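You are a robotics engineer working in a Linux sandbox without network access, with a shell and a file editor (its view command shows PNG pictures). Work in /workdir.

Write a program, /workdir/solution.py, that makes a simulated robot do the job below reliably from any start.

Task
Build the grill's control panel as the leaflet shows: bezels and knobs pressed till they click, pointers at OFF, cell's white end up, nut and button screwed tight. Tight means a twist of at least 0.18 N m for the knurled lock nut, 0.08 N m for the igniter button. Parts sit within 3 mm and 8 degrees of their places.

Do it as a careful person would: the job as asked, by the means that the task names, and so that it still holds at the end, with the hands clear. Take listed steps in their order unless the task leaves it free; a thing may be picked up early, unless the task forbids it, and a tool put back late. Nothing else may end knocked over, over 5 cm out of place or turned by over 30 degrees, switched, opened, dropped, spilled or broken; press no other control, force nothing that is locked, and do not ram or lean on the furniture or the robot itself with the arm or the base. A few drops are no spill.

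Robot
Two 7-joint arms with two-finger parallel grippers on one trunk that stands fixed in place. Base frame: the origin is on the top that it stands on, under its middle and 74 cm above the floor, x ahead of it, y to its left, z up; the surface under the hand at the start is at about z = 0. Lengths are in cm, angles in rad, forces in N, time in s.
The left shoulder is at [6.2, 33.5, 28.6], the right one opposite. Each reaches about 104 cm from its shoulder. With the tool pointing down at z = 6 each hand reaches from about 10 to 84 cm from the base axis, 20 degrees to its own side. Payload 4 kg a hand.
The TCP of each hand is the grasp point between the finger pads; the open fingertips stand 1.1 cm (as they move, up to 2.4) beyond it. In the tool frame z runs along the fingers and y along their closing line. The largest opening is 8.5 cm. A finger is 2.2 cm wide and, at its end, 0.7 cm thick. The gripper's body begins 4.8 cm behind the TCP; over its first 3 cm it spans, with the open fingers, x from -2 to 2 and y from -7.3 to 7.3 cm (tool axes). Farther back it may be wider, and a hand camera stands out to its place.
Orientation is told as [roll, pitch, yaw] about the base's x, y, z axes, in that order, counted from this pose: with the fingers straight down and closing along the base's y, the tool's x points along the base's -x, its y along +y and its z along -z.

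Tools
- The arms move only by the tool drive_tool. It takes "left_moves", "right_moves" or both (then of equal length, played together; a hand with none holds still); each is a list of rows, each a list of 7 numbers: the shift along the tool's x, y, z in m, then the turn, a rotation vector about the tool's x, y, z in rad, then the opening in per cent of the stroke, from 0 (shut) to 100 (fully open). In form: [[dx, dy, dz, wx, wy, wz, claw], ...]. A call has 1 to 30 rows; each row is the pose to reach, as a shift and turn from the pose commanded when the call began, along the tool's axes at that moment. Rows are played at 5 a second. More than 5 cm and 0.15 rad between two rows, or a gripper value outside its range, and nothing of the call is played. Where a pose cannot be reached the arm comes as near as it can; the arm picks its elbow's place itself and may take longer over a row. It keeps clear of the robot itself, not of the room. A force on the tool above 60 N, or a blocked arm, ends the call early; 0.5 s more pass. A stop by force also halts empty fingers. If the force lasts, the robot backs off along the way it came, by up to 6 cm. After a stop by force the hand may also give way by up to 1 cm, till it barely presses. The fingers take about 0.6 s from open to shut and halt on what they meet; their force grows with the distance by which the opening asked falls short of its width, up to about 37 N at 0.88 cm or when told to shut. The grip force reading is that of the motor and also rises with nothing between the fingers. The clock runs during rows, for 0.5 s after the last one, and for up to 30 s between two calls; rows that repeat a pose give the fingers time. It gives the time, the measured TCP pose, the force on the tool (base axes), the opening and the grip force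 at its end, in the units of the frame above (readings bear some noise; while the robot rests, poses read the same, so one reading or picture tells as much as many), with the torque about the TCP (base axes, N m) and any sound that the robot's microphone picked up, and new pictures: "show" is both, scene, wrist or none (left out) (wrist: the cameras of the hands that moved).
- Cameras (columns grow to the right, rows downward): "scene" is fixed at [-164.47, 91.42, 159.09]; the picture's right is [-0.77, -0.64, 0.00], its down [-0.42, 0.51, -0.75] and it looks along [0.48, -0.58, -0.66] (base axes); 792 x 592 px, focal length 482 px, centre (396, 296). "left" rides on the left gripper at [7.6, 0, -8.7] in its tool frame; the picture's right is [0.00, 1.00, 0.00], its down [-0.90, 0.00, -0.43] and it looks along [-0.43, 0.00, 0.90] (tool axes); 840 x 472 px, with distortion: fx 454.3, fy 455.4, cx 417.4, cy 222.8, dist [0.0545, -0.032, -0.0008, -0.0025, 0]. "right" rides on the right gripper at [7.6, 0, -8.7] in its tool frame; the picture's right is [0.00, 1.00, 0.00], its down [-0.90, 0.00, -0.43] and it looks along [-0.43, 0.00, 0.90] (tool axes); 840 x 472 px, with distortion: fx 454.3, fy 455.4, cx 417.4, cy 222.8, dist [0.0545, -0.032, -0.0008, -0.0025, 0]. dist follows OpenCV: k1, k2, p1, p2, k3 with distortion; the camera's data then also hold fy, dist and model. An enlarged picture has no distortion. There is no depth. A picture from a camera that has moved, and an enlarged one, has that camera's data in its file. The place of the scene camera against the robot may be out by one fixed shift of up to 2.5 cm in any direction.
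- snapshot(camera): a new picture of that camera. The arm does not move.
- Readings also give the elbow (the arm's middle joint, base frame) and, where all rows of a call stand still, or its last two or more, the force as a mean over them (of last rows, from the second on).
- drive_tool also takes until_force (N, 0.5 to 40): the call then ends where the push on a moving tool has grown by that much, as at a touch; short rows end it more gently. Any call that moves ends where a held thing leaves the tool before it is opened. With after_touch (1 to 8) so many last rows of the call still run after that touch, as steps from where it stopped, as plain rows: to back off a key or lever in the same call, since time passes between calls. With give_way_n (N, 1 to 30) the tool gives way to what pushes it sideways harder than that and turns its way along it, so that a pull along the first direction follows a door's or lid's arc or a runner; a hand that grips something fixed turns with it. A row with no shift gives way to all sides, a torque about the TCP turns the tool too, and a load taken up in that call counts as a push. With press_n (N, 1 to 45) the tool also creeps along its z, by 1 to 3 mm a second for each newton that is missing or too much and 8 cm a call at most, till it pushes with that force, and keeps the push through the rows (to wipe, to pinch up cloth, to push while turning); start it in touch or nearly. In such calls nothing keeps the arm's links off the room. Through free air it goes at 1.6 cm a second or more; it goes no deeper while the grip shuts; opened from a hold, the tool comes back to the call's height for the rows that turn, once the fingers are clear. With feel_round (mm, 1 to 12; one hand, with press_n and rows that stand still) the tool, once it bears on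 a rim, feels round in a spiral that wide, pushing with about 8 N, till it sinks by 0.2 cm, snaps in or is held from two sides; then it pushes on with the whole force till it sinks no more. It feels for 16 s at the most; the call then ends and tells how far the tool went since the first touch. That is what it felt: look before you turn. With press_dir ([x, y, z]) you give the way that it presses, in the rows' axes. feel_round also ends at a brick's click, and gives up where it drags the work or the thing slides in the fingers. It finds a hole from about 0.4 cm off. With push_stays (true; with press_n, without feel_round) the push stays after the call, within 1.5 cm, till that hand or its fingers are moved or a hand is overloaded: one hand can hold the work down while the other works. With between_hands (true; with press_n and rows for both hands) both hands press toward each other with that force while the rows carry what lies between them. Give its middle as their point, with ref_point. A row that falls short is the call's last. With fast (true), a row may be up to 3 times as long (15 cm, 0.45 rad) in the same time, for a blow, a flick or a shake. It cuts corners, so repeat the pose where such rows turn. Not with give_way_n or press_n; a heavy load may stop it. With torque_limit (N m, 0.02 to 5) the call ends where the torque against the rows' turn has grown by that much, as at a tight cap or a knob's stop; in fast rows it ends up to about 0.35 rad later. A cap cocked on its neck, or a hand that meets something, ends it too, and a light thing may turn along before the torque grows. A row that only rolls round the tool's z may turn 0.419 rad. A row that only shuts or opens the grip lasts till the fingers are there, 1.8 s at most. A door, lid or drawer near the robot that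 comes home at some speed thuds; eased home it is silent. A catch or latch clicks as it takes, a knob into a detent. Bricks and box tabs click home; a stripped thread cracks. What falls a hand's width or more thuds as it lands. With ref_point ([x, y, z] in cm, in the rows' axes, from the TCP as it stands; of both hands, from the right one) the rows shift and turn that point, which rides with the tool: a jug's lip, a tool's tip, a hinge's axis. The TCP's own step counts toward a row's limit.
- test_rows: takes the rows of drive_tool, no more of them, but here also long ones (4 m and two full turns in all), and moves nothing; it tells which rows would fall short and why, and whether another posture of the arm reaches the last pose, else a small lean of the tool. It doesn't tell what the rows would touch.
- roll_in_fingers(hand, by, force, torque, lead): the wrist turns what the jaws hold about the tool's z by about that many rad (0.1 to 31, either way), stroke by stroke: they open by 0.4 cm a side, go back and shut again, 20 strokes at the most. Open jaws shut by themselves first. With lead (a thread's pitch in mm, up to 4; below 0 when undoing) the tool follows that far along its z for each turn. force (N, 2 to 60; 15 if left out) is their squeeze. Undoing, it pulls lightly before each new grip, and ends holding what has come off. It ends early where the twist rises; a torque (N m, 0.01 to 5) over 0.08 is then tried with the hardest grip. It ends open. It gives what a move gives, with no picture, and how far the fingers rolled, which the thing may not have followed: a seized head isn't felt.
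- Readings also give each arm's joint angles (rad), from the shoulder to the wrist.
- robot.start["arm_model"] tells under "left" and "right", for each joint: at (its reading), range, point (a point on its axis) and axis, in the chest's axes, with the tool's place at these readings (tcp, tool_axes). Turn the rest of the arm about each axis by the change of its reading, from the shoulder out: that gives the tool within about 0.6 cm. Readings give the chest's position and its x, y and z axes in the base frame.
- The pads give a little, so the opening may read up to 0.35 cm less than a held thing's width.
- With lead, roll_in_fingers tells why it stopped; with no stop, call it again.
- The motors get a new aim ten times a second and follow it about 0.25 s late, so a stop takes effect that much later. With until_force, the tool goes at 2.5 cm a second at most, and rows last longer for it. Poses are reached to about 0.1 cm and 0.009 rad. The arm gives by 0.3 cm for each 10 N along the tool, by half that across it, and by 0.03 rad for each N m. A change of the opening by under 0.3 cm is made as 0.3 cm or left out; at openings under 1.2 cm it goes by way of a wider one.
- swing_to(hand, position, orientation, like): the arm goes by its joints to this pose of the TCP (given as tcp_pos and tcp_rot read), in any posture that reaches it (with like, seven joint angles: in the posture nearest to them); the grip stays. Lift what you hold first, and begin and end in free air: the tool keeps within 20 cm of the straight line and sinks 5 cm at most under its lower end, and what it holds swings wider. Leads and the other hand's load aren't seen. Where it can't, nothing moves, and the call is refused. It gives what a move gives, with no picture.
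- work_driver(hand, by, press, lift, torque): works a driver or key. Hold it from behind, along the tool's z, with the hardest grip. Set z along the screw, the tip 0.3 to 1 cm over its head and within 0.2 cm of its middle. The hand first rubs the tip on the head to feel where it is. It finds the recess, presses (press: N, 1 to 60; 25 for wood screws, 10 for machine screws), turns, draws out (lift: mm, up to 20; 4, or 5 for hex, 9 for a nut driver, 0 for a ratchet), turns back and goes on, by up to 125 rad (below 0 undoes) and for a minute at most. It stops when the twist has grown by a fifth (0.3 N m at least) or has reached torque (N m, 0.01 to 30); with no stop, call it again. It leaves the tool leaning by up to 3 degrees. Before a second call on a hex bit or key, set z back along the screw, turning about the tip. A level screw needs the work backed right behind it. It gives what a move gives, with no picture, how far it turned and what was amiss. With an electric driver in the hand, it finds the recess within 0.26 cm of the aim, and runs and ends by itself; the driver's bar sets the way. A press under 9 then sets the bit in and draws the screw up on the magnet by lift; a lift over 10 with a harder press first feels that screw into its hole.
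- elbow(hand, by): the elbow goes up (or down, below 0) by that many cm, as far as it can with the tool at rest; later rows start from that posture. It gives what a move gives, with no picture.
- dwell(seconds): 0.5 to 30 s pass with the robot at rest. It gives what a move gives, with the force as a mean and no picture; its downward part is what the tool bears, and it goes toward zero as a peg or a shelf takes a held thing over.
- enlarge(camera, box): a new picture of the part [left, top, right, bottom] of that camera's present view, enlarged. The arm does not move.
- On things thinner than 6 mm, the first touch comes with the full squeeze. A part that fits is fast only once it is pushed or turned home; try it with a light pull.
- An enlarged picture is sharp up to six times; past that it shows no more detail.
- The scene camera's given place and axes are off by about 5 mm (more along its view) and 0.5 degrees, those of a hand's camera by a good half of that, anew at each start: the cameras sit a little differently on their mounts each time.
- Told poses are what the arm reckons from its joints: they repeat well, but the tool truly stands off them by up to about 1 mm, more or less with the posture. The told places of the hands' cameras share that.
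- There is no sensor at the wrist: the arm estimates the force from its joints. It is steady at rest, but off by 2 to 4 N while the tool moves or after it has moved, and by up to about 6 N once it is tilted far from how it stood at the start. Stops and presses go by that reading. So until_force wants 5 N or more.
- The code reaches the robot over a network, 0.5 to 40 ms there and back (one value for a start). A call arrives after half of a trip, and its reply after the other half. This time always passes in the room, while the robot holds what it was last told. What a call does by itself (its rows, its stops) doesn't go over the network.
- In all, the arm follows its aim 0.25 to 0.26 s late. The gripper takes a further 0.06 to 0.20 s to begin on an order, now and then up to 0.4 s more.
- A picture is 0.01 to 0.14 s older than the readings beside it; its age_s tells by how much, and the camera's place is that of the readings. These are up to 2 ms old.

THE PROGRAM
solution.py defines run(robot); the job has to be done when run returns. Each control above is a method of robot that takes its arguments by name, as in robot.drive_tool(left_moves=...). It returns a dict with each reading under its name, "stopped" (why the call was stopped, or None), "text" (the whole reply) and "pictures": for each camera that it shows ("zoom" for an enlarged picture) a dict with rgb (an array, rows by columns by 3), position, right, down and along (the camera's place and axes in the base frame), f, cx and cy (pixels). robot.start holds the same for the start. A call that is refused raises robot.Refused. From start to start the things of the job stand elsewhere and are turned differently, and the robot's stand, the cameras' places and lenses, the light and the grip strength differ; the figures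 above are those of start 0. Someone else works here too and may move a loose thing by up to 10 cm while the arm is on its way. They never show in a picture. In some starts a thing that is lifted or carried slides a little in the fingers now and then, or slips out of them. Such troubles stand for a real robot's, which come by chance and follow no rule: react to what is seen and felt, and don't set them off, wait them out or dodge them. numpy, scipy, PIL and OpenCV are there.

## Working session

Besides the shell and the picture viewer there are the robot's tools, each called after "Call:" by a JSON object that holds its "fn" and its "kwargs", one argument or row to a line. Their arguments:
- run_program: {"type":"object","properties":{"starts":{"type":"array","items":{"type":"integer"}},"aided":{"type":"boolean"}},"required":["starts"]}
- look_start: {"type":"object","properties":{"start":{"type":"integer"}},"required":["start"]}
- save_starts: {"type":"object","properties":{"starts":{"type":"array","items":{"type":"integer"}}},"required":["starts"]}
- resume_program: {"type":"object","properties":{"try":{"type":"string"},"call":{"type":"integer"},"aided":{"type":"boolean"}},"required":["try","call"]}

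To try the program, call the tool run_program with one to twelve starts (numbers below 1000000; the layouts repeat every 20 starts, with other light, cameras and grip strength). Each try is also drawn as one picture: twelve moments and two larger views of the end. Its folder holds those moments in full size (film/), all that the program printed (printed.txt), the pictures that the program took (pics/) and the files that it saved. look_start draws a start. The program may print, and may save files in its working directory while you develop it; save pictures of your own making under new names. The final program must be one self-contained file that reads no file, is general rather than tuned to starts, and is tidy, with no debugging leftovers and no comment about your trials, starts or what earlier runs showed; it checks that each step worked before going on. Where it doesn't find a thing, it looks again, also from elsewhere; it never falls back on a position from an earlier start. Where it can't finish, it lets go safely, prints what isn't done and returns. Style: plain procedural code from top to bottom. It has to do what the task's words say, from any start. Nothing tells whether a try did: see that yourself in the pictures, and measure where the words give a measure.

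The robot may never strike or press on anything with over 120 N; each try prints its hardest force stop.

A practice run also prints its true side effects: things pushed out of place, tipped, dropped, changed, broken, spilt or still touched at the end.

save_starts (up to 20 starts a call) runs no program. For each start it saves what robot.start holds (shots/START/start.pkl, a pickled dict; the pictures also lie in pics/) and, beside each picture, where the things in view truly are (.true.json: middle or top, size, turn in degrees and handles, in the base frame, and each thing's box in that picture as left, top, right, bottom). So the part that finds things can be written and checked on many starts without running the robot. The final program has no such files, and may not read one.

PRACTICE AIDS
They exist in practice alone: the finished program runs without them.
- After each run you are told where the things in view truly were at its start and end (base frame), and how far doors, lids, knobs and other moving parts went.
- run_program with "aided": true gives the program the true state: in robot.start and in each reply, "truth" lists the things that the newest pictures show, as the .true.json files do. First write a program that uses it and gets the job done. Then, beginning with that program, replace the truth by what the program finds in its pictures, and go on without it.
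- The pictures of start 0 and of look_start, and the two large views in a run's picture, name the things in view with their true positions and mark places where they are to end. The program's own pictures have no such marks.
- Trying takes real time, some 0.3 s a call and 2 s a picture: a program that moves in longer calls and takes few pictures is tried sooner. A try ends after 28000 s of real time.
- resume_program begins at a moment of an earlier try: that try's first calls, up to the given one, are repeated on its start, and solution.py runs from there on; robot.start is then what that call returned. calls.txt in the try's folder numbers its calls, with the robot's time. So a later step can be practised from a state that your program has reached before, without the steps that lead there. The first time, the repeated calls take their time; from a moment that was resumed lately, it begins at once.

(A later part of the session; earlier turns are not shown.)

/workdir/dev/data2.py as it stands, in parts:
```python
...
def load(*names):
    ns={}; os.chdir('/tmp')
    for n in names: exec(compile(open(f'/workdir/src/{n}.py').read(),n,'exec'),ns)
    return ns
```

Call:
{"fn": "run_program", "kwargs": {
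  "starts": [106,108,110,111,112,113,114]
}}

```text
start 106: the program ran to its end; ended at 5290 s after 2118 calls; force stops 0; side effects: none; picture: runs/041_start106/film.png
truly, at the start (base frame, cm): control panel middle [45.7, -6.0, 1.7], turned -91.0 degrees; gas valve middle [43.5, 22.4, 3.2], turned 158.0 degrees; gas valve middle [24.4, 33.7, 3.2], turned -158.0 degrees; gas valve middle [26.4, 24.6, 3.2], turned 118.0 degrees; gas valve middle [66.9, 27.5, 3.2], turned -129.0 degrees; igniter module middle [58.6, 25.0, 3.7], turned -151.0 degrees; igniter cell middle [39.9, 36.2, 2.5], turned -19.0 degrees; knob bezel middle [18.8, -37.4, 0.7], turned -166.0 degrees; control knob middle [17.6, -54.8, 1.6], turned 17.0 degrees; knob bezel middle [30.0, -36.9, 0.7], turned 15.0 degrees; control knob middle [26.5, -48.8, 1.6], turned -117.0 degrees; knob bezel middle [38.9, -38.0, 0.7], turned 79.0 degrees; control knob middle [40.1, -47.5, 1.6], turned 99.0 degrees; knob bezel middle [60.2, -36.3, 0.7], turned -99.0 degrees; control knob middle [50.4, -46.0, 1.6], turned 54.0 degrees; knurled lock nut middle [51.5, 22.6, 0.5], turned -107.0 degrees
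truly, at the end (base frame, cm): control panel middle [30.0, -6.0, 6.5], turned -90.0 degrees; gas valve middle [31.2, 12.6, 5.2], turned -90.0 degrees; gas valve middle [31.2, 2.5, 5.2], turned -90.0 degrees; gas valve middle [31.2, -14.4, 5.2], turned -90.0 degrees; knob bezel middle [30.0, -24.5, 6.6], turned -32.0 degrees; control knob middle [30.0, -24.5, 8.4], turned -91.0 degrees; knob bezel middle [30.0, -14.5, 6.6], turned 76.0 degrees; control knob middle [30.0, -14.5, 8.4], turned -90.0 degrees; control knob middle [30.0, 12.5, 8.4], turned -90.0 degrees; knurled lock nut middle [27.1, -6.0, 6.8], turned -173.0 degrees; igniter button middle [27.1, -6.0, 8.9], turned 135.0 degrees; kebab skewer middle [25.1, 47.1, 9.1], turned -90.0 degrees; kebab skewer middle [30.1, 51.6, 9.1], turned -90.0 degrees; kebab skewer middle [30.1, 47.1, 9.1], turned -90.0 degrees; rub tin middle [7.5, -75.5, 0.8], turned -6.0 degrees; smoking chips carton middle [21.5, -76.0, 0.8], turned 5.0 degrees

start 108: the program ran to its end; ended at 1442 s after 868 calls; force stops 0; side effects: none; picture: runs/041_start108/film.png
truly, at the start (base frame, cm): control panel middle [45.8, -1.2, 1.7], turned -90.0 degrees; gas valve middle [21.8, 34.2, 3.2], turned 12.0 degrees; gas valve middle [17.8, -0.4, 3.2], turned -1.0 degrees; gas valve middle [32.8, 38.4, 3.2], turned 111.0 degrees; gas valve middle [10.7, 11.5, 3.2], turned 58.0 degrees; igniter module middle [39.4, 30.7, 3.7], turned -7.0 degrees; igniter cell middle [55.4, 35.8, 2.5], turned 82.0 degrees; knob bezel middle [16.2, -35.2, 0.7], turned -102.0 degrees; control knob middle [26.5, -43.2, 1.6], turned -11.0 degrees; knob bezel middle [28.0, -33.5, 0.7], turned -61.0 degrees; control knob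 middle [35.8, -47.7, 1.6], turned -147.0 degrees; knob bezel middle [42.6, -31.3, 0.7], turned -60.0 degrees; control knob middle [47.5, -40.2, 1.6], turned 165.0 degrees; knob bezel middle [57.1, -34.4, 0.7], turned 158.0 degrees; control knob middle [56.2, -43.0, 1.6], turned -112.0 degrees; knurled lock nut middle [64.2, 25.2, 0.5], turned 127.0 degrees
truly, at the end (base frame, cm): control panel middle [30.0, -1.0, 6.5], turned -90.0 degrees; gas valve middle [31.2, 7.5, 5.2], turned -90.0 degrees; gas valve middle [31.2, -9.4, 5.2], turned -90.0 degrees; knob bezel middle [30.0, -19.5, 6.6], turned -88.0 degrees; control knob middle [30.0, -19.4, 8.4], turned -89.0 degrees; knob bezel middle [30.0, -9.5, 6.6], turned 14.0 degrees; control knob middle [30.0, 7.5, 8.4], turned -90.0 degrees; control knob middle [30.0, -9.4, 8.4], turned -90.0 degrees; knurled lock nut middle [27.1, -1.0, 6.8], turned 68.0 degrees; igniter button middle [27.1, -1.0, 8.9], turned -98.0 degrees; kebab skewer middle [25.1, 61.1, 9.1], turned -90.0 degrees; kebab skewer middle [25.1, 56.4, 9.1], turned -90.0 degrees; kebab skewer middle [25.1, 52.1, 9.1], turned -90.0 degrees; kebab skewer middle [30.1, 60.9, 9.1], turned -90.0 degrees; kebab skewer middle [30.1, 56.6, 9.1], turned -90.0 degrees; kebab skewer middle [30.1, 52.1, 9.1], turned -90.0 degrees

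start 110: the program ran to its end; ended at 1350 s after 804 calls; force stops 0; side effects: none; picture: runs/041_start110/film.png
truly, at the start (base frame, cm): control panel middle [44.6, 12.0, 1.7], turned -93.0 degrees; gas valve middle [35.5, 57.3, 3.2], turned 75.0 degrees; gas valve middle [17.7, 44.1, 3.2], turned 116.0 degrees; gas valve middle [7.0, 22.9, 3.2], turned 35.0 degrees; gas valve middle [23.5, 53.2, 3.2], turned 68.0 degrees; igniter module middle [43.4, 61.7, 3.7], turned 175.0 degrees; igniter cell middle [55.0, 52.0, 2.5], turned 140.0 degrees; knob bezel middle [12.6, -4.9, 0.7], turned -119.0 degrees; knob bezel middle [33.8, -19.4, 0.7], turned -89.0 degrees; control knob middle [21.7, -30.2, 1.6], turned -94.0 degrees; knob bezel middle [42.6, -19.9, 0.7], turned -90.0 degrees; control knob middle [34.6, -34.4, 1.6], turned 149.0 degrees; knob bezel middle [60.0, -16.6, 0.7], turned -89.0 degrees; control knob middle [52.1, -34.2, 1.6], turned -60.0 degrees; knurled lock nut middle [45.0, 42.1, 0.5], turned 89.0 degrees; igniter button middle [59.9, 54.4, 1.3], turned -133.0 degrees
truly, at the end (base frame, cm): control panel middle [30.0, 14.0, 6.5], turned -90.0 degrees; igniter module middle [27.1, 14.0, 4.9], turned 88.0 degrees; knob bezel middle [30.0, 22.5, 6.6], turned -44.0 degrees; control knob middle [30.0, 32.4, 8.4], turned -90.0 degrees; knob bezel middle [29.9, 32.5, 6.6], turned 16.0 degrees; control knob middle [30.0, -4.5, 8.4], turned -90.0 degrees; knob bezel middle [30.0, 5.5, 6.6], turned -30.0 degrees; control knob middle [30.0, 22.6, 8.4], turned -90.0 degrees; knob bezel middle [30.0, -4.5, 6.6], turned -45.0 degrees; control knob middle [30.0, 5.5, 8.4], turned -91.0 degrees; knurled lock nut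 middle [27.1, 14.0, 6.8], turned 18.0 degrees; igniter button middle [27.1, 14.0, 8.9], turned 167.0 degrees; kebab skewer middle [25.1, 67.1, 9.1], turned -90.0 degrees; kebab skewer middle [25.1, 71.4, 9.1], turned -90.0 degrees; kebab skewer middle [30.1, 67.1, 9.1], turned -90.0 degrees; kebab skewer middle [25.1, 76.1, 9.1], turned -90.0 degrees

start 111: the program ran to its end; ended at 1321 s after 776 calls; force stops 0; side effects: none; picture: runs/041_start111/film.png
truly, at the start (base frame, cm): control panel middle [45.2, 9.0, 1.7], turned -90.0 degrees; gas valve middle [44.1, 39.4, 3.2], turned -135.0 degrees; gas valve middle [36.1, 40.7, 3.2], turned -170.0 degrees; gas valve middle [58.1, 40.1, 3.2], turned -43.0 degrees; gas valve middle [28.2, 45.9, 3.2], turned -114.0 degrees; igniter module middle [19.2, 20.1, 3.7], turned -117.0 degrees; igniter cell middle [36.3, 62.8, 2.5], turned 61.0 degrees; knob bezel middle [18.1, -15.9, 0.7], turned -92.0 degrees; control knob middle [18.5, -36.8, 1.6], turned -176.0 degrees; knob bezel middle [24.0, -24.5, 0.7], turned -107.0 degrees; control knob middle [32.1, -35.6, 1.6], turned -118.0 degrees; knob bezel middle [42.5, -26.2, 0.7], turned -63.0 degrees; control knob middle [44.2, -35.1, 1.6], turned 127.0 degrees; knob bezel middle [52.2, -24.1, 0.7], turned 41.0 degrees; control knob middle [63.6, -20.8, 1.6], turned 170.0 degrees; knurled lock nut middle [54.6, 32.9, 0.5], turned -79.0 degrees
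truly, at the end (base frame, cm): control panel middle [30.0, 9.0, 6.5], turned -90.0 degrees; gas valve middle [31.2, 0.5, 5.2], turned -90.0 degrees; gas valve middle [31.2, -9.4, 5.2], turned -90.0 degrees; knob bezel middle [29.9, 27.5, 6.6], turned -47.0 degrees; control knob middle [30.0, -9.4, 8.4], turned -90.0 degrees; knob bezel middle [30.0, -9.5, 6.6], turned -93.0 degrees; knob bezel middle [30.0, 0.5, 6.6], turned -49.0 degrees; control knob middle [30.0, 27.5, 8.4], turned -90.0 degrees; knob bezel middle [30.0, 17.5, 6.6], turned 101.0 degrees; control knob middle [30.0, 0.5, 8.4], turned -90.0 degrees; knurled lock nut middle [27.1, 9.0, 6.8], turned -153.0 degrees; igniter button middle [27.1, 9.0, 8.9], turned -53.0 degrees; kebab skewer middle [25.1, 62.1, 9.1], turned -90.0 degrees; kebab skewer middle [25.1, 66.4, 9.1], turned -90.0 degrees; kebab skewer middle [25.1, 71.1, 9.1], turned -90.0 degrees; kebab skewer middle [30.0, 62.1, 9.1], turned -90.0 degrees

start 112: the program ran to its end; ended at 1608 s after 947 calls; force stops 0; side effects: none; picture: runs/041_start112/film.png
truly, at the start (base frame, cm): control panel middle [40.0, 1.5, 1.7], turned -91.0 degrees; gas valve middle [10.9, 4.5, 3.2], turned 92.0 degrees; gas valve middle [16.0, 42.1, 3.2], turned 74.0 degrees; gas valve middle [22.8, 42.7, 3.2], turned 154.0 degrees; igniter module middle [10.7, 13.7, 3.7], turned 132.0 degrees; igniter cell middle [30.8, 42.5, 2.5], turned 112.0 degrees; knob bezel middle [5.4, -18.4, 0.7], turned -147.0 degrees; control knob middle [21.8, -45.2, 1.6], turned -87.0 degrees; knob bezel middle [25.5, -29.7, 0.7], turned -112.0 degrees; control knob middle [16.3, -38.5, 1.6], turned -88.0 degrees; knob bezel middle [36.7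, -29.3, 0.7], turned -62.0 degrees; control knob middle [33.0, -41.0, 1.6], turned 170.0 degrees; knob bezel middle [56.9, -27.9, 0.7], turned 100.0 degrees; control knob middle [42.3, -44.5, 1.6], turned 47.0 degrees; knurled lock nut middle [56.2, 35.7, 0.5], turned 36.0 degrees; igniter button middle [57.0, 44.4, 1.3], turned -174.0 degrees
truly, at the end (base frame, cm): control panel middle [25.0, 4.0, 6.5], turned -90.0 degrees; gas valve middle [26.2, -14.5, 5.2], turned -90.0 degrees; gas valve middle [26.2, -4.5, 5.2], turned -90.0 degrees; knob bezel middle [25.0, -4.5, 6.6], turned -134.0 degrees; control knob middle [25.0, -4.5, 8.4], turned -90.0 degrees; knob bezel middle [25.0, -14.5, 6.6], turned -96.0 degrees; control knob middle [25.0, -14.5, 8.4], turned -89.0 degrees; knob bezel middle [25.1, 22.5, 6.6], turned -32.0 degrees; knob bezel middle [25.0, 12.5, 6.6], turned -156.0 degrees; control knob middle [25.0, 22.5, 8.4], turned -89.0 degrees; knurled lock nut middle [22.1, 4.0, 6.8], turned -40.0 degrees; igniter button middle [22.1, 4.0, 8.9], turned 116.0 degrees; kebab skewer middle [20.1, 61.4, 9.1], turned -90.0 degrees; kebab skewer middle [20.1, 66.1, 9.1], turned -90.0 degrees; kebab skewer middle [20.1, 57.1, 9.1], turned -90.0 degrees; kebab skewer middle [25.1, 61.6, 9.1], turned -90.0 degrees

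start 113: the program ran to its end; ended at 1358 s after 848 calls; force stops 0; side effects: none; picture: runs/041_start113/film.png
truly, at the start (base frame, cm): control panel middle [43.9, 3.5, 1.7], turned -91.0 degrees; gas valve middle [52.2, 39.3, 3.2], turned 4.0 degrees; gas valve middle [17.0, 45.5, 3.2], turned 138.0 degrees; gas valve middle [25.2, 40.4, 3.2], turned -48.0 degrees; gas valve middle [43.7, 53.2, 3.2], turned -34.0 degrees; igniter module middle [10.9, 1.8, 3.7], turned 8.0 degrees; igniter cell middle [40.7, 30.0, 2.5], turned -7.0 degrees; control knob middle [23.2, -45.3, 1.6], turned 41.0 degrees; knob bezel middle [33.7, -31.9, 0.7], turned -106.0 degrees; knob bezel middle [44.9, -37.4, 0.7], turned -22.0 degrees; control knob middle [37.0, -44.4, 1.6], turned 80.0 degrees; knob bezel middle [56.0, -23.4, 0.7], turned 36.0 degrees; control knob middle [54.4, -40.1, 1.6], turned 169.0 degrees; knurled lock nut middle [57.6, 34.0, 0.5], turned 23.0 degrees; igniter button middle [59.1, 43.4, 1.3], turned 28.0 degrees; leaflet middle [64.4, 7.9, 13.3], turned -89.0 degrees
truly, at the end (base frame, cm): control panel middle [30.0, 4.0, 6.5], turned -90.0 degrees; gas valve middle [31.2, -14.5, 5.2], turned -90.0 degrees; gas valve middle [31.2, -4.5, 5.2], turned -90.0 degrees; knob bezel middle [30.0, -14.5, 6.6], turned 4.0 degrees; control knob middle [30.0, -4.5, 8.4], turned -89.0 degrees; knob bezel middle [30.0, 22.5, 6.6], turned -21.0 degrees; control knob middle [30.0, -14.5, 8.4], turned -89.0 degrees; knob bezel middle [30.0, -4.5, 6.6], turned 8.0 degrees; control knob middle [30.0, 12.6, 8.4], turned -91.0 degrees; control knob middle [30.0, 22.5, 8.4], turned -87.0 degrees; kebab skewer middle [25.1, 61.4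, 9.1], turned -90.0 degrees; kebab skewer middle [25.1, 66.1, 9.1], turned -90.0 degrees; kebab skewer middle [25.1, 57.1, 9.1], turned -90.0 degrees; kebab skewer middle [30.1, 61.6, 9.1], turned -90.0 degrees; kebab skewer middle [30.1, 65.9, 9.1], turned -90.0 degrees; kebab skewer middle [30.1, 57.1, 9.1], turned -90.0 degrees

start 114: the program ran to its end; ended at 1634 s after 940 calls; force stops 0; side effects: none; picture: runs/041_start114/film.png
truly, at the start (base frame, cm): control panel middle [35.9, -13.9, 1.7], turned -88.0 degrees; gas valve middle [4.6, 7.9, 3.2], turned -178.0 degrees; gas valve middle [49.1, 9.0, 3.2], turned 168.0 degrees; igniter module middle [45.7, 16.4, 3.7], turned -156.0 degrees; igniter cell middle [17.7, 30.8, 2.5], turned 66.0 degrees; knob bezel middle [-2.8, -51.7, 0.7], turned -84.0 degrees; control knob middle [5.0, -63.8, 1.6], turned -52.0 degrees; knob bezel middle [23.2, -47.3, 0.7], turned -99.0 degrees; knob bezel middle [32.2, -43.9, 0.7], turned -109.0 degrees; control knob middle [29.3, -55.6, 1.6], turned -6.0 degrees; knob bezel middle [41.9, -51.2, 0.7], turned -124.0 degrees; control knob middle [50.9, -54.0, 1.6], turned -32.0 degrees; knurled lock nut middle [33.2, 33.0, 0.5], turned 140.0 degrees; leaflet middle [54.6, -19.6, 13.3], turned -90.0 degrees
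truly, at the end (base frame, cm): control panel middle [20.0, -16.0, 6.5], turned -90.0 degrees; knob bezel middle [20.0, -24.5, 6.6], turned 51.0 degrees; control knob middle [20.0, -34.6, 8.4], turned -90.0 degrees; knob bezel middle [20.0, -34.5, 6.6], turned -55.0 degrees; control knob middle [20.0, -24.5, 8.4], turned -89.0 degrees; knob bezel middle [20.0, -7.5, 6.6], turned -34.0 degrees; control knob middle [20.0, 2.6, 8.4], turned -88.0 degrees; knob bezel middle [20.0, 2.6, 6.6], turned -34.0 degrees; control knob middle [20.0, -7.5, 8.4], turned -88.0 degrees; knurled lock nut middle [17.1, -16.0, 6.8], turned 54.0 degrees; igniter button middle [17.1, -16.0, 8.9], turned 33.0 degrees; kebab skewer middle [15.1, 46.1, 9.1], turned -90.0 degrees; kebab skewer middle [20.1, 45.9, 9.1], turned -90.0 degrees; kebab skewer middle [15.1, 41.4, 9.1], turned -90.0 degrees; kebab skewer middle [20.1, 41.6, 9.1], turned -90.0 degrees; kebab skewer middle [15.1, 37.1, 9.1], turned -90.0 degrees
```

```bash
cd /workdir; for d in runs/041_*; do echo "== $d: printed: $(cat $d/printed.txt | head -c 400)"; ls $d | tr '\n' ' '; echo; done; head -c 1500 runs/041_start106/calls.txt; grep -c . runs/041_start106/calls.txt
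```

```text
== runs/041_start106: printed: 
calls.txt film film.png pics printed.txt solution.py 
== runs/041_start108: printed: 
calls.txt film film.png pics printed.txt solution.py 
== runs/041_start110: printed: 
calls.txt film film.png pics printed.txt solution.py 
== runs/041_start111: printed: 
calls.txt film film.png pics printed.txt solution.py 
== runs/041_start112: printed: 
calls.txt film film.png pics printed.txt solution.py 
== runs/041_start113: printed: 
calls.txt film film.png pics printed.txt solution.py 
== runs/041_start114: printed: 
calls.txt film film.png pics printed.txt solution.py 
1 2.6 s drive_tool
2 6.3 s swing_to
3 9.0 s drive_tool
4 12.7 s swing_to
5 15.7 s swing_to
6 15.8 s snapshot
7 17.1 s drive_tool
8 17.1 s snapshot
9 18.7 s drive_tool
10 18.7 s snapshot
11 20.6 s drive_tool
12 20.6 s snapshot
13 22.4 s drive_tool
14 22.4 s snapshot
15 23.2 s drive_tool
16 29.6 s swing_to
17 32.4 s swing_to
18 32.4 s snapshot
19 33.8 s drive_tool
20 33.8 s snapshot
21 35.3 s drive_tool
22 35.4 s snapshot
23 37.3 s drive_tool
24 37.3 s snapshot
25 39.0 s drive_tool
26 39.1 s snapshot
27 39.9 s drive_tool
28 46.2 s swing_to
29 56.2 s swing_to
30 56.2 s snapshot
31 57.9 s drive_tool
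32 57.9 s snapshot
33 60.2 s drive_tool
34 60.2 s snapshot
35 62.0 s drive_tool
36 62.0 s snapshot
37 63.9 s drive_tool
38 63.9 s snapshot
39 65.4 s drive_tool
40 69.8 s swing_to
41 69.8 s test_rows
42 75.1 s drive_tool
43 77.5 s drive_tool
44 77.5 s snapshot
45 78.5 s elbow
46 78.6 s test_rows
47 80.7 s drive_tool
48 80.7 s snapshot
49 80.8 s test_rows
50 82.9 s drive_tool
51 83.0 s snapshot
52 83.0 s test_rows
53 85.1 s drive_tool
54 85.2 s snapshot
55 85.2 s test_rows
56 87.3 s drive_tool
57 87.4 s snapshot
58 88.7 s elbow
59 88.7 s test_rows
60 90.8 s drive_tool
61 90.8 s snapshot
62 92.0 s elbow
63 94.5 s drive_tool
64 101.7 s swing_to
65 109.4 s swing_to
66 109.4 s snapshot
67 111.0 s drive_tool
68 111.0 s snapshot
69 112.7 s drive_tool
70 112.7 s snapshot
71 114.6 s drive_tool
72 114.6 s snapshot
73 116.5 s drive_tool
74 116.6 s snapshot
75 117.3 s drive_tool
76 121.6 s swing_t2118
```

View /workdir/runs/041_start106/film.png

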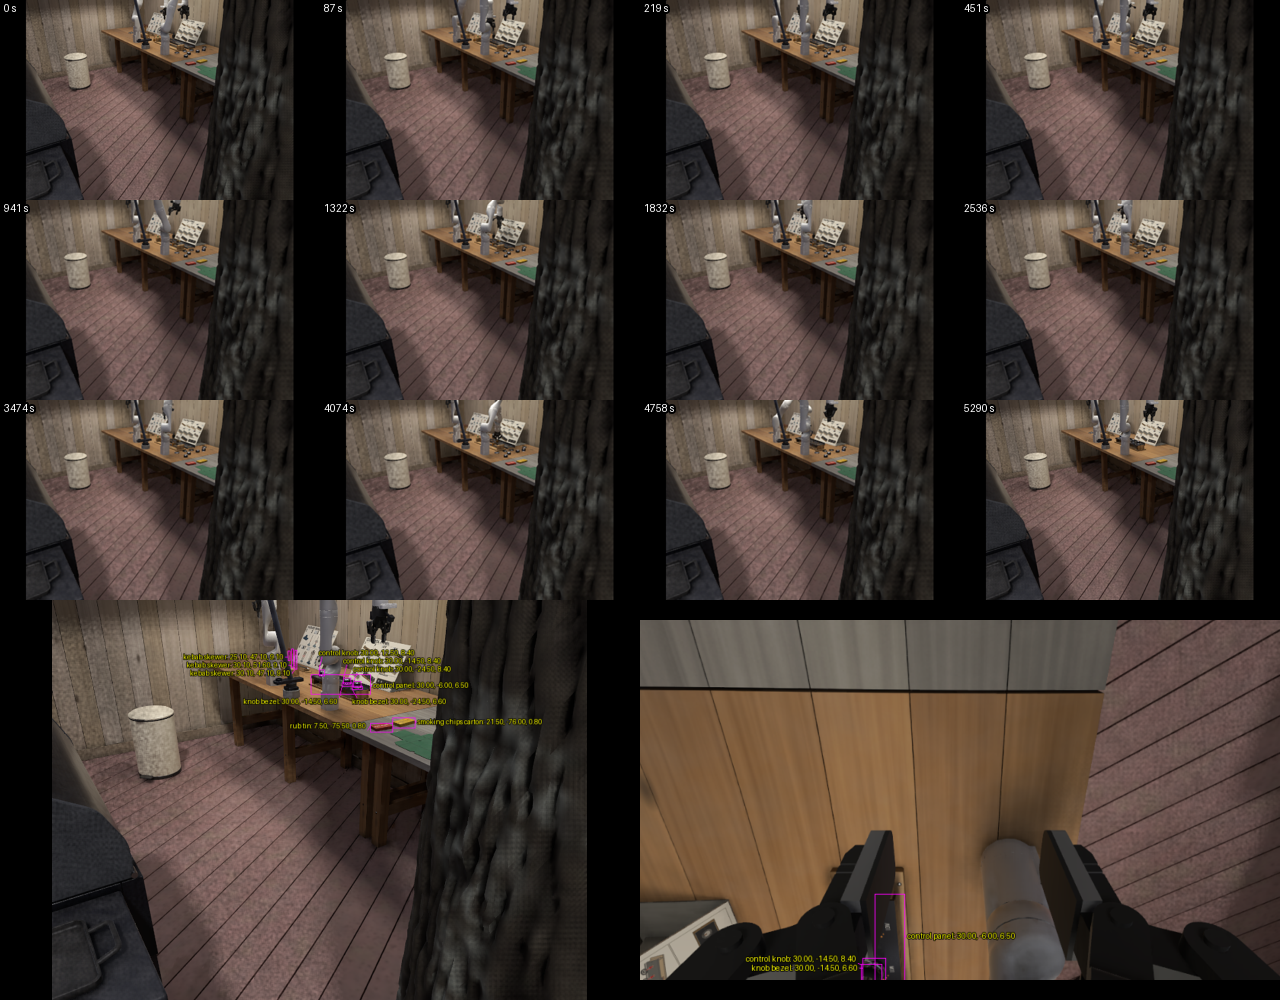

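```bash
cd /workdir && ls runs/041_start106/pics | wc -l; ls runs/041_start106/pics | tail -6; ls runs/041_start108/pics | wc -l; cat runs/041_start108/pics/$(ls runs/041_start108/pics | grep json | tail -1) | head -c 900; echo; cat dev/sum.sh; ls dev; for d in runs/041_*; do echo $d; awk '{print $4}' $d/calls.txt | sort | uniq -c | tr '\n' ' '; echo; done
```

```text
782
987_right.json
987_right.png
992_right.json
992_right.png
997_right.json
997_right.png
212
{"position": [31.84, -26.9, 33.31], "right": [-0.9684, -0.2496, -0.001], "down": [-0.2253, 0.8723, 0.434], "along": [-0.1075, 0.4204, -0.901], "f": 454.3, "cx": 417.4, "cy": 222.8, "fy": 455.4, "dist": [0.0545, -0.032, -0.0008, -0.0025, 0], "model": "radial", "age_s": 0.086}
for d in runs/$1_start*; do l=$d/log.txt; echo "== $d: $(grep -c '  grip' $l) picks, drops: $(grep DROPPED $l | awk '{printf "%s ", $3}') slid $(grep -c SLID $l), nogrip $(grep -c 'NO GRIP' $l), noplan $(grep -c 'NO PLAN' $l), gone $(grep -c 'sight .* None' $l); $(tail -1 $l); $(cat $d/printed.txt | head -3)"; done
base.py
check.py
data.py
data2.py
ed.py
exp_drop.py
exp_lay.py
fallen.py
fit_try.py
fitdims.py
inject.py
inject2.py
lg.sh
mech.py
motion.py
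odd.sh
part.sh
rec.sh
resume.py
saved.py
shares.py
sheet.py
show.py
solids.py
sum.sh
sv.py
t_again.py
t_built.py
t_cmp.py
t_cover.py
t_fallen.py
t_false.py
t_groups.py
t_held.py
t_lean.py
t_list.py
t_maps.py
t_noplan.py
t_show.py
t_sight.py
t_stock.py
t_survey.py
vision.py
runs/041_start106
   1171 drive_tool      12 elbow      18 roll_in_fingers     388 snapshot     269 swing_to     260 test_rows 
runs/041_start108
    576 drive_tool      16 elbow      18 roll_in_fingers     103 snapshot      39 swing_to     116 test_rows 
runs/041_start110
    549 drive_tool      14 elbow      18 roll_in_fingers      93 snapshot      33 swing_to      97 test_rows 
runs/041_start111
    536 drive_tool       9 elbow      18 roll_in_fingers      86 snapshot      37 swing_to      90 test_rows 
runs/041_start112
    633 drive_tool      13 elbow      18 roll_in_fingers     100 snapshot      49 swing_to     134 test_rows 
runs/041_start113
    585 drive_tool      10 elbow      18 roll_in_fingers      97 snapshot      32 swing_to     106 test_rows 
runs/041_start114
    629 drive_tool      21 elbow      18 roll_in_fingers     104 snapshot      47 swing_to     121 test_rows 
```

```bash
cd /workdir && cat > dev/ends.py <<'E'
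import sys, glob, os, json, cv2, numpy as np
def pics(d):
    fs=[f for f in glob.glob(d+'/pics/*.png') if 'scene' not in f]
    return sorted(fs,key=lambda f:int(os.path.basename(f).split('_')[0]))
def tile(f,w=420):
    im=cv2.imread(f); im=cv2.resize(im,(w,w*472//840),interpolation=cv2.INTER_AREA)
    cv2.putText(im,f.split('/')[1][4:]+' '+os.path.basename(f)[:-4],(4,14),0,0.45,(0,255,255),1); return im
def sheet(fs,cols,out,w=420):
    t=[tile(f,w) for f in fs]
    while len(t)%cols: t.append(np.zeros_like(t[0]))
    cv2.imwrite(out,np.vstack([np.hstack(t[i:i+cols]) for i in range(0,len(t),cols)]))
if __name__=='__main__':
    fs=[]
    for d in sorted(glob.glob('runs/%s_*'%sys.argv[1])):
        p=pics(d)
        rolls=[int(l.split()[0]) for l in open(d+'/calls.txt') if 'roll_in' in l]
        num=lambda f:int(os.path.basename(f).split('_')[0])
        gap=max(range(len(rolls)-1),key=lambda k:rolls[k+1]-rolls[k])
        between=[f for f in p if rolls[gap]<num(f)<rolls[gap+1]]
        print(d,len(rolls[:gap+1]),len(rolls[gap+1:]),[num(f) for f in between])
        fs+=[between[-3] if len(between)>2 else between[0],[f for f in p if num(f)>rolls[-1]][0],p[-4],p[-1]]
    sheet(fs,4,'pics/ends_%s.png'%sys.argv[1])
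E
python3 dev/ends.py 041
```

```text
runs/041_start106 9 9 [1682, 1692]
runs/041_start108 9 9 [404, 411]
runs/041_start110 9 9 [455, 462]
runs/041_start111 9 9 [378, 385]
runs/041_start112 9 9 [470, 477]
runs/041_start113 9 9 [454, 459]
runs/041_start114 9 9 [434, 439, 449, 460, 472, 481, 488]
```

```bash
cd /workdir && python3 - <<'E'
import sys; sys.path.insert(0,'dev')
from ends import *
d='runs/041_start108'
p=pics(d); print([os.path.basename(f)[:-4] for f in p][-60:])
print([int(l.split()[0]) for l in open(d+'/calls.txt') if 'snapshot' in l][-60:])
print([int(l.split()[0]) for l in open(d+'/calls.txt') if 'roll_in' in l])
E
```

```text
['239_right', '248_left', '259_left', '266_left', '272_left', '287_left', '294_left', '302_left', '312_left', '325_left', '336_left', '404_left', '411_left', '421_left', '431_left', '436_left', '446_left', '514_left', '523_right', '534_right', '537_right', '540_right', '542_right', '544_right', '546_right', '553_right', '563_right', '575_right', '582_right', '592_right', '603_right', '636_right', '647_right', '658_right', '668_right', '679_right', '687_right', '697_right', '708_right', '718_right', '737_right', '743_right', '754_right', '765_right', '771_right', '781_right', '793_right', '798_right', '808_right', '828_right', '833_right', '841_right', '854_right', '865_right', '873_right', '875_right', '881_right', '891_right', '902_right', '923_right']
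[207, 216, 226, 233, 238, 252, 259, 266, 276, 288, 298, 361, 368, 378, 387, 392, 402, 466, 475, 486, 489, 491, 493, 495, 497, 504, 514, 525, 532, 542, 553, 585, 595, 606, 616, 627, 634, 644, 655, 665, 683, 689, 700, 711, 717, 727, 738, 743, 753, 773, 778, 785, 798, 809, 817, 819, 824, 834, 845, 866]
[313, 319, 325, 331, 334, 340, 346, 352, 358, 418, 424, 430, 436, 441, 445, 451, 457, 463]
```

```bash
cd /workdir && python3 - <<'E'
s=open('dev/ends.py').read()
s=s[:s.index("if __name__")]+'''def by_call(d):
    p=[f for f in pics(d) if not os.path.basename(f).startswith('000')]
    snaps=[(int(l.split()[0]),float(l.split()[1])) for l in open(d+'/calls.txt') if 'snapshot' in l]
    assert len(p)==len(snaps),(len(p),len(snaps))
    return [(c,t,f) for (c,t),f in zip(snaps,p)]
if __name__=='__main__':
    fs=[]
    for d in sorted(glob.glob('runs/%s_*'%sys.argv[1])):
        p=by_call(d)
        rolls=[int(l.split()[0]) for l in open(d+'/calls.txt') if 'roll_in' in l]
        gap=max(range(len(rolls)-1),key=lambda k:rolls[k+1]-rolls[k])
        between=[f for c,t,f in p if rolls[gap]<c<rolls[gap+1]]
        print(d,len(rolls[:gap+1]),len(rolls[gap+1:]),len(between))
        fs+=[between[0],between[-3],[f for c,t,f in p if c>rolls[-1]][0],p[-1][2]]
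    sheet(fs,4,'pics/ends_%s.png'%sys.argv[1])
'''
open('dev/ends.py','w').write(s)
E
python3 dev/ends.py 041
```

```text
runs/041_start106 9 9 6
runs/041_start108 9 9 6
runs/041_start110 9 9 6
runs/041_start111 9 9 6
runs/041_start112 9 9 7
runs/041_start113 9 9 6
runs/041_start114 9 9 10
```

View /workdir/pics/ends_041.png

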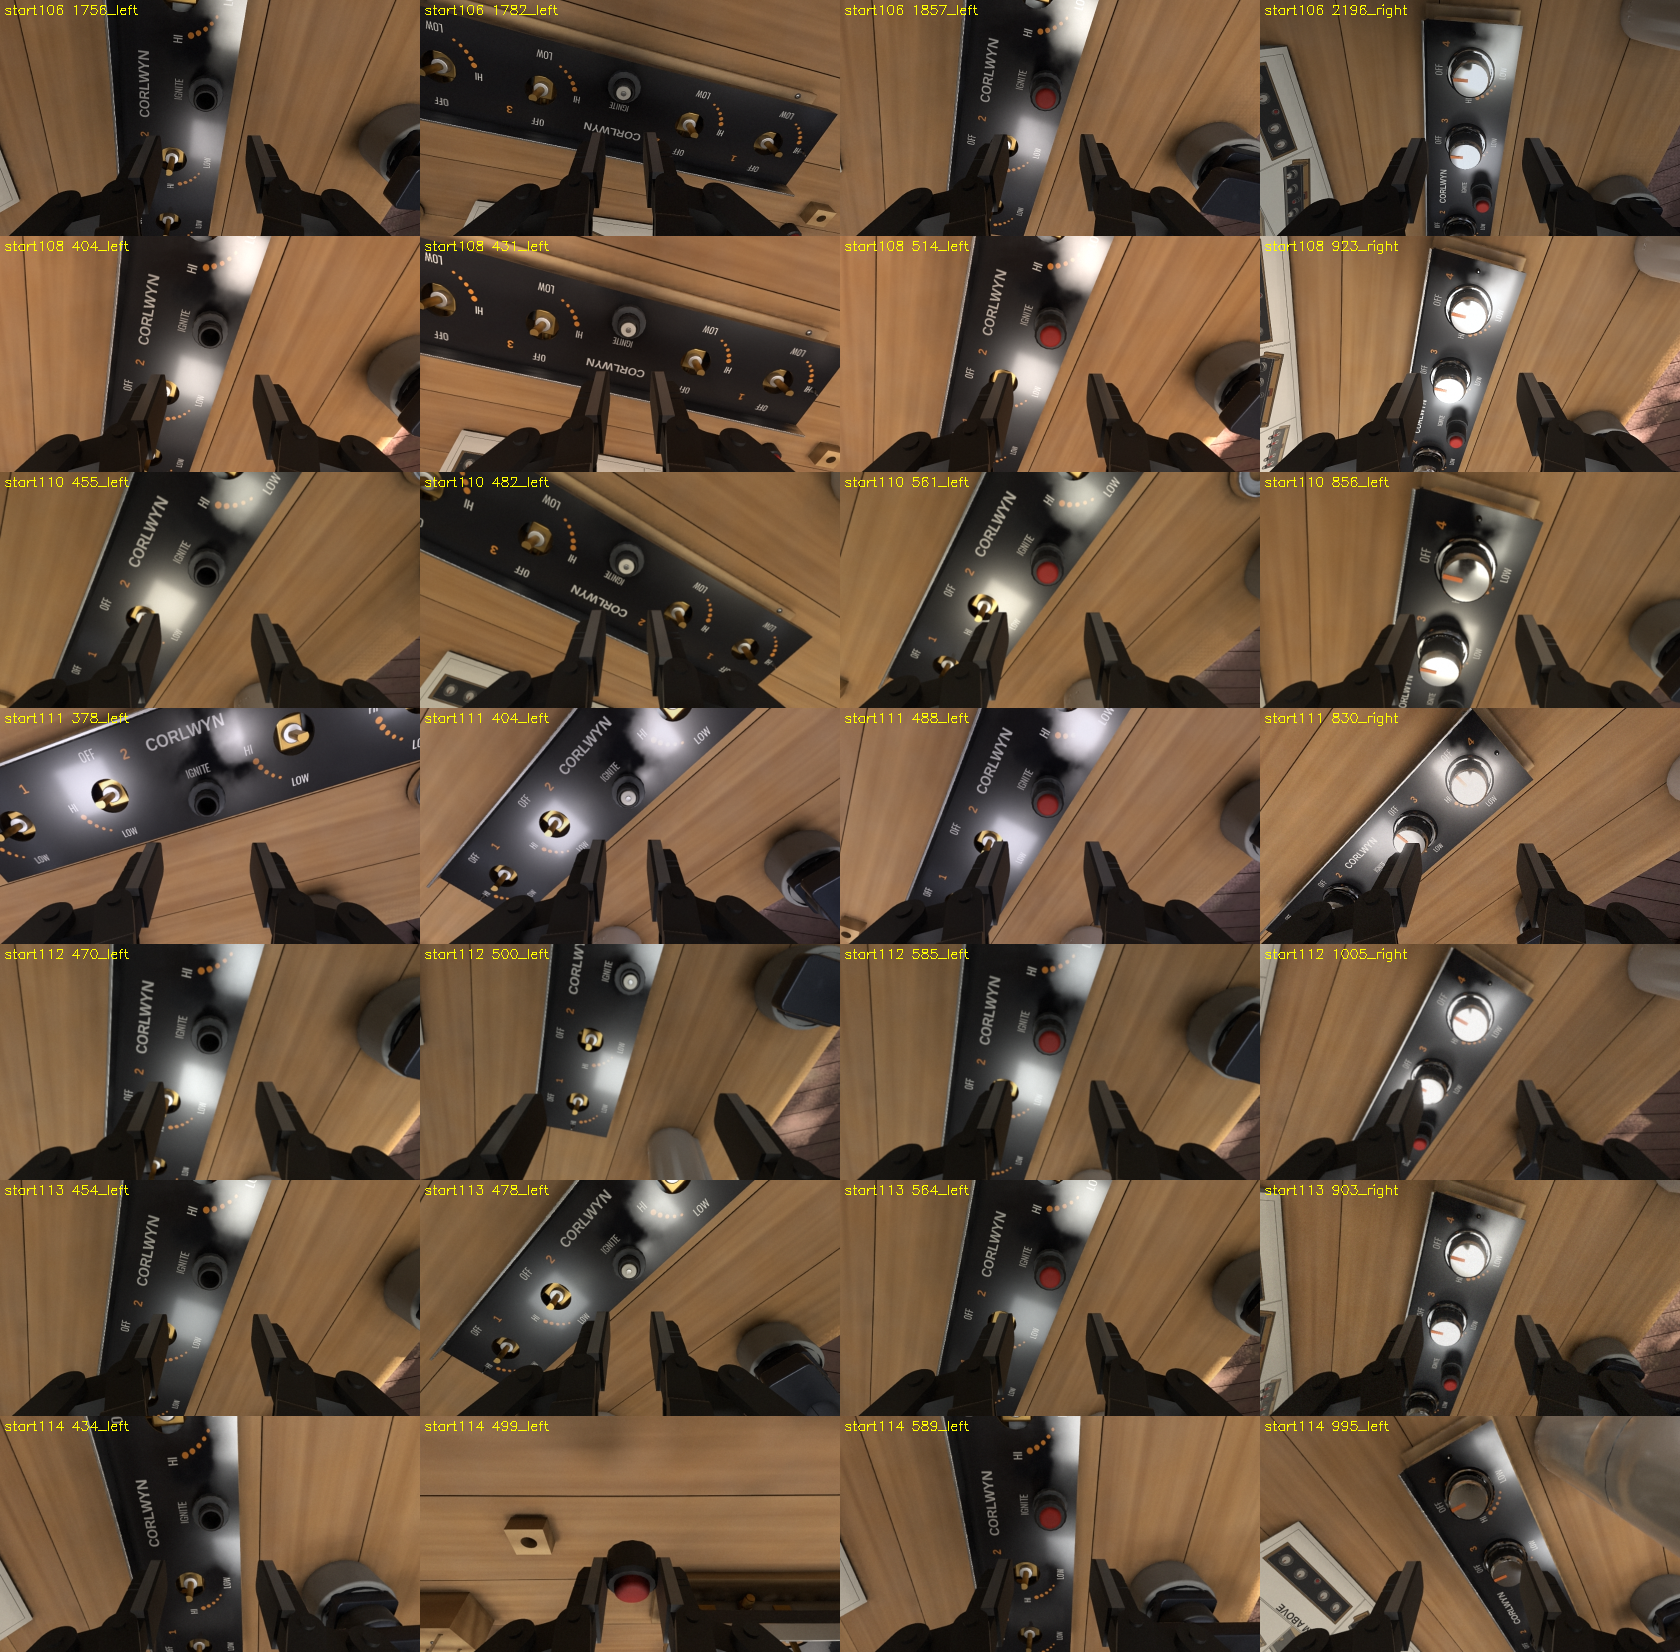

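```bash
cd /workdir && python3 - <<'E'
import sys; sys.path.insert(0,'dev')
from ends import *
d='runs/041_start106'
p=by_call(d)
z=[(c,t,f,json.load(open(f[:-3]+'json'))['position']) for c,t,f in p]
low=[(c,t,f,pos) for c,t,f,pos in z if pos[2]<33 and 115<c<1700]
print(len(low))
for c,t,f,pos in low: print(c,int(t),os.path.basename(f)[:-4],np.round(pos).astype(int).tolist(),end=' | ')
E
```

```text
160
116 207 139_left [38, 13, 20] | 125 217 148_left [38, 13, 24] | 134 237 159_right [34, 29, 22] | 146 256 172_right [22, 2, 20] | 155 266 182_right [22, 2, 24] | 164 287 192_left [61, 34, 22] | 211 375 244_left [44, 8, 28] | 216 385 249_left [57, 9, 28] | 221 396 255_left [49, 20, 28] | 226 442 261_left [43, 12, 28] | 231 453 267_left [56, 14, 28] | 236 463 272_left [47, 24, 28] | 243 514 280_left [45, 30, 19] | 253 528 291_left [50, 28, 20] | 263 541 301_left [58, 33, 22] | 273 556 312_left [22, -14, 20] | 282 566 321_left [22, -14, 24] | 296 601 336_left [30, 20, 16] | 306 613 346_left [40, 17, 17] | 316 624 357_left [38, 20, 22] | 367 724 410_left [25, 1, 30] | 372 735 416_left [37, -4, 30] | 377 746 421_left [35, 10, 30] | 382 793 427_left [40, -2, 28] | 387 804 432_left [53, -4, 28] | 392 815 437_left [48, 8, 28] | 397 848 443_left [56, 11, 21] | 412 877 458_right [56, 11, 21] | 460 968 508_right [50, -8, 28] | 465 979 513_right [54, 4, 28] | 470 990 519_right [42, 3, 28] | 481 1044 531_left [55, 8, 20] | 490 1052 540_left [56, 11, 21] | 532 1132 583_right [49, -6, 28] | 537 1144 588_right [54, 6, 28] | 542 1155 593_right [41, 4, 28] | 549 1196 601_right [55, 8, 20] | 564 1224 616_left [51, 5, 23] | 606 1299 659_right [50, -8, 28] | 611 1310 664_right [55, 4, 28] | 616 1321 670_right [41, 3, 28] | 627 1375 681_left [55, 8, 20] | 642 1404 697_right [56, 12, 21] | 690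 1495 746_right [49, -6, 28] | 695 1506 751_right [54, 6, 28] | 700 1517 756_right [41, 4, 28] | 705 1564 762_right [36, -4, 30] | 710 1576 767_right [37, 9, 30] | 715 1587 772_right [25, 4, 30] | 720 1634 778_right [36, 0, 30] | 725 1646 783_right [37, 13, 29] | 730 1658 788_right [25, 8, 29] | 735 1706 793_right [34, 5, 33] | 740 1718 799_right [34, 19, 33] | 745 1729 804_right [23, 12, 33] | 750 1776 809_right [32, -4, 30] | 755 1788 814_right [32, 9, 30] | 760 1800 819_right [20, 3, 30] | 765 1846 825_right [30, -22, 28] | 770 1857 830_right [35, -9, 28] | 775 1868 835_right [22, -12, 28] | 780 1916 840_right [36, 9, 30] | 785 1928 846_right [36, 22, 30] | 790 1940 851_right [25, 15, 30] | 795 1986 856_right [33, -23, 28] | 800 1997 861_right [39, -11, 28] | 805 2008 866_right [26, -12, 28] | 812 2057 874_left [37, 28, 30] | 817 2068 879_left [48, 35, 30] | 822 2079 884_left [37, 41, 30] | 877 2203 940_right [49, -6, 28] | 882 2214 945_right [54, 6, 28] | 887 2225 950_right [41, 4, 28] | 892 2274 956_right [36, 0, 30] | 897 2287 961_right [37, 14, 30] | 902 2299 966_right [25, 8, 30] | 907 2340 971_right [36, 6, 30] | 912 2354 976_right [35, 19, 30] | 917 2367 981_right [24, 13, 30] | 922 2414 987_right [39, -5, 28] | 927 2426 992_right [41, 8, 28] | 932 2438 997_right [29, 4, 28] | 937 2479 1002_right [32, -4, 28] | 942 2490 1007_right [33, 9, 28] | 947 2504 1012_right [21, 3, 28] | 952 2551 1018_right [33, -23, 28] | 957 2562 1023_right [38, -11, 28] | 962 2572 1028_right [25, -12, 28] | 969 2622 1035_left [28, 13, 30] | 974 2632 1040_left [41, 13, 30] | 979 2642 1045_left [34, 25, 30] | 1034 2771 1101_right [48, -7, 28] | 1039 2782 1106_right [53, 5, 28] | 1044 2793 1111_right [40, 3, 28] | 1049 2841 1117_right [36, 0, 30] | 1054 2852 1122_right [37, 14, 29] | 1059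 2864 1127_right [25, 8, 30] | 1064 2903 1132_right [35, -4, 30] | 1069 2914 1137_right [36, 9, 29] | 1074 2926 1142_right [24, 3, 30] | 1079 2966 1147_right [37, 7, 33] | 1084 2978 1153_right [37, 20, 33] | 1089 2989 1158_right [25, 14, 33] | 1094 3037 1163_right [33, 7, 28] | 1099 3049 1168_right [32, 20, 28] | 1104 3063 1173_right [21, 12, 28] | 1109 3109 1178_right [31, -22, 28] | 1114 3120 1183_right [35, -9, 28] | 1119 3131 1189_right [22, -11, 28] | 1124 3178 1194_right [30, -5, 28] | 1129 3190 1199_right [30, 8, 28] | 1134 3202 1204_right [19, 2, 28] | 1139 3248 1209_right [32, -36, 30] | 1144 3259 1214_right [42, -28, 30] | 1149 3270 1219_right [30, -23, 30] | 1208 3402 1279_right [50, -8, 28] | 1213 3413 1284_right [55, 5, 28] | 1218 3425 1289_right [41, 3, 28] | 1223 3473 1294_right [35, -4, 30] | 1228 3484 1300_right [36, 9, 30] | 1233 3496 1305_right [24, 3, 30] | 1238 3543 1310_right [36, 1, 30] | 1243 3555 1315_right [36, 14, 30] | 1248 3567 1320_right [25, 8, 30] | 1253 3614 1325_right [33, 6, 30] | 1258 3626 1330_right [32, 19, 29] | 1263 3638 1335_right [21, 12, 30] | 1268 3684 1341_right [32, -22, 33] | 1273 3694 1346_right [37, -9, 33] | 1278 3705 1351_right [24, -11, 33] | 1337 3848 1410_right [50, -8, 28] | 1342 3861 1415_right [55, 4, 28] | 1347 3872 1421_right [41, 3, 28] | 1354 3913 1428_right [48, 1, 23] | 1403 4005 1477_right [48, -7, 28] | 1408 4016 1482_right [52, 5, 28] | 1413 4027 1487_right [39, 3, 28] | 1420 4068 1494_right [47, 1, 23] | 1430 4081 1505_right [17, 9, 25] | 1442 4104 1517_right [23, 15, 21] | 1476 4180 1551_right [22, 7, 27] | 1481 4193 1556_right [18, 20, 27] | 1486 4206 1561_right [9, 10, 27] | 1493 4249 1568_right [11, 22, 20] | 1503 4262 1578_right [18, -14, 26] | 1515 4285 1590_right [23, -6, 22] | 1525 4297 1601_right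 [38, -24, 20] | 1534 4307 1610_right [38, -24, 24] | 1543 4322 1619_left [65, 29, 23] | 1551 4336 1627_left [27, -14, 21] | 1559 4345 1635_left [27, -14, 16] | 1563 4353 1639_left [27, -14, 24] | 1574 4374 1650_right [53, -6, 32] | 1588 4396 1664_right [35, 2, 26] | 1597 4408 1673_right [35, 2, 27] | 1606 4424 1682_left [50, 30, 20] | 1616 4438 1692_left [33, -1, 24] | 1679 4598 1756_left [28, -14, 27] | 1686 4609 1763_left [38, 29, 24] | 1696 4623 1773_left [20, -8, 27] | 
```

```bash
cd /workdir && python3 - <<'E'
import sys; sys.path.insert(0,'dev')
from ends import *
d='runs/041_start106/pics/'
names='192_left 249_left 280_left 291_left 301_left 312_left 336_left 346_left 357_left 432_left 443_left 458_right 513_right 531_left 540_left 601_right 616_left 681_left 697_right 751_right 1415_right 1428_right 1482_right 1494_right 1505_right 1517_right 1556_right 1568_right'.split()
sheet([d+n+'.png' for n in names],4,'pics/s106.png')
E
```

```text
(no output)
```

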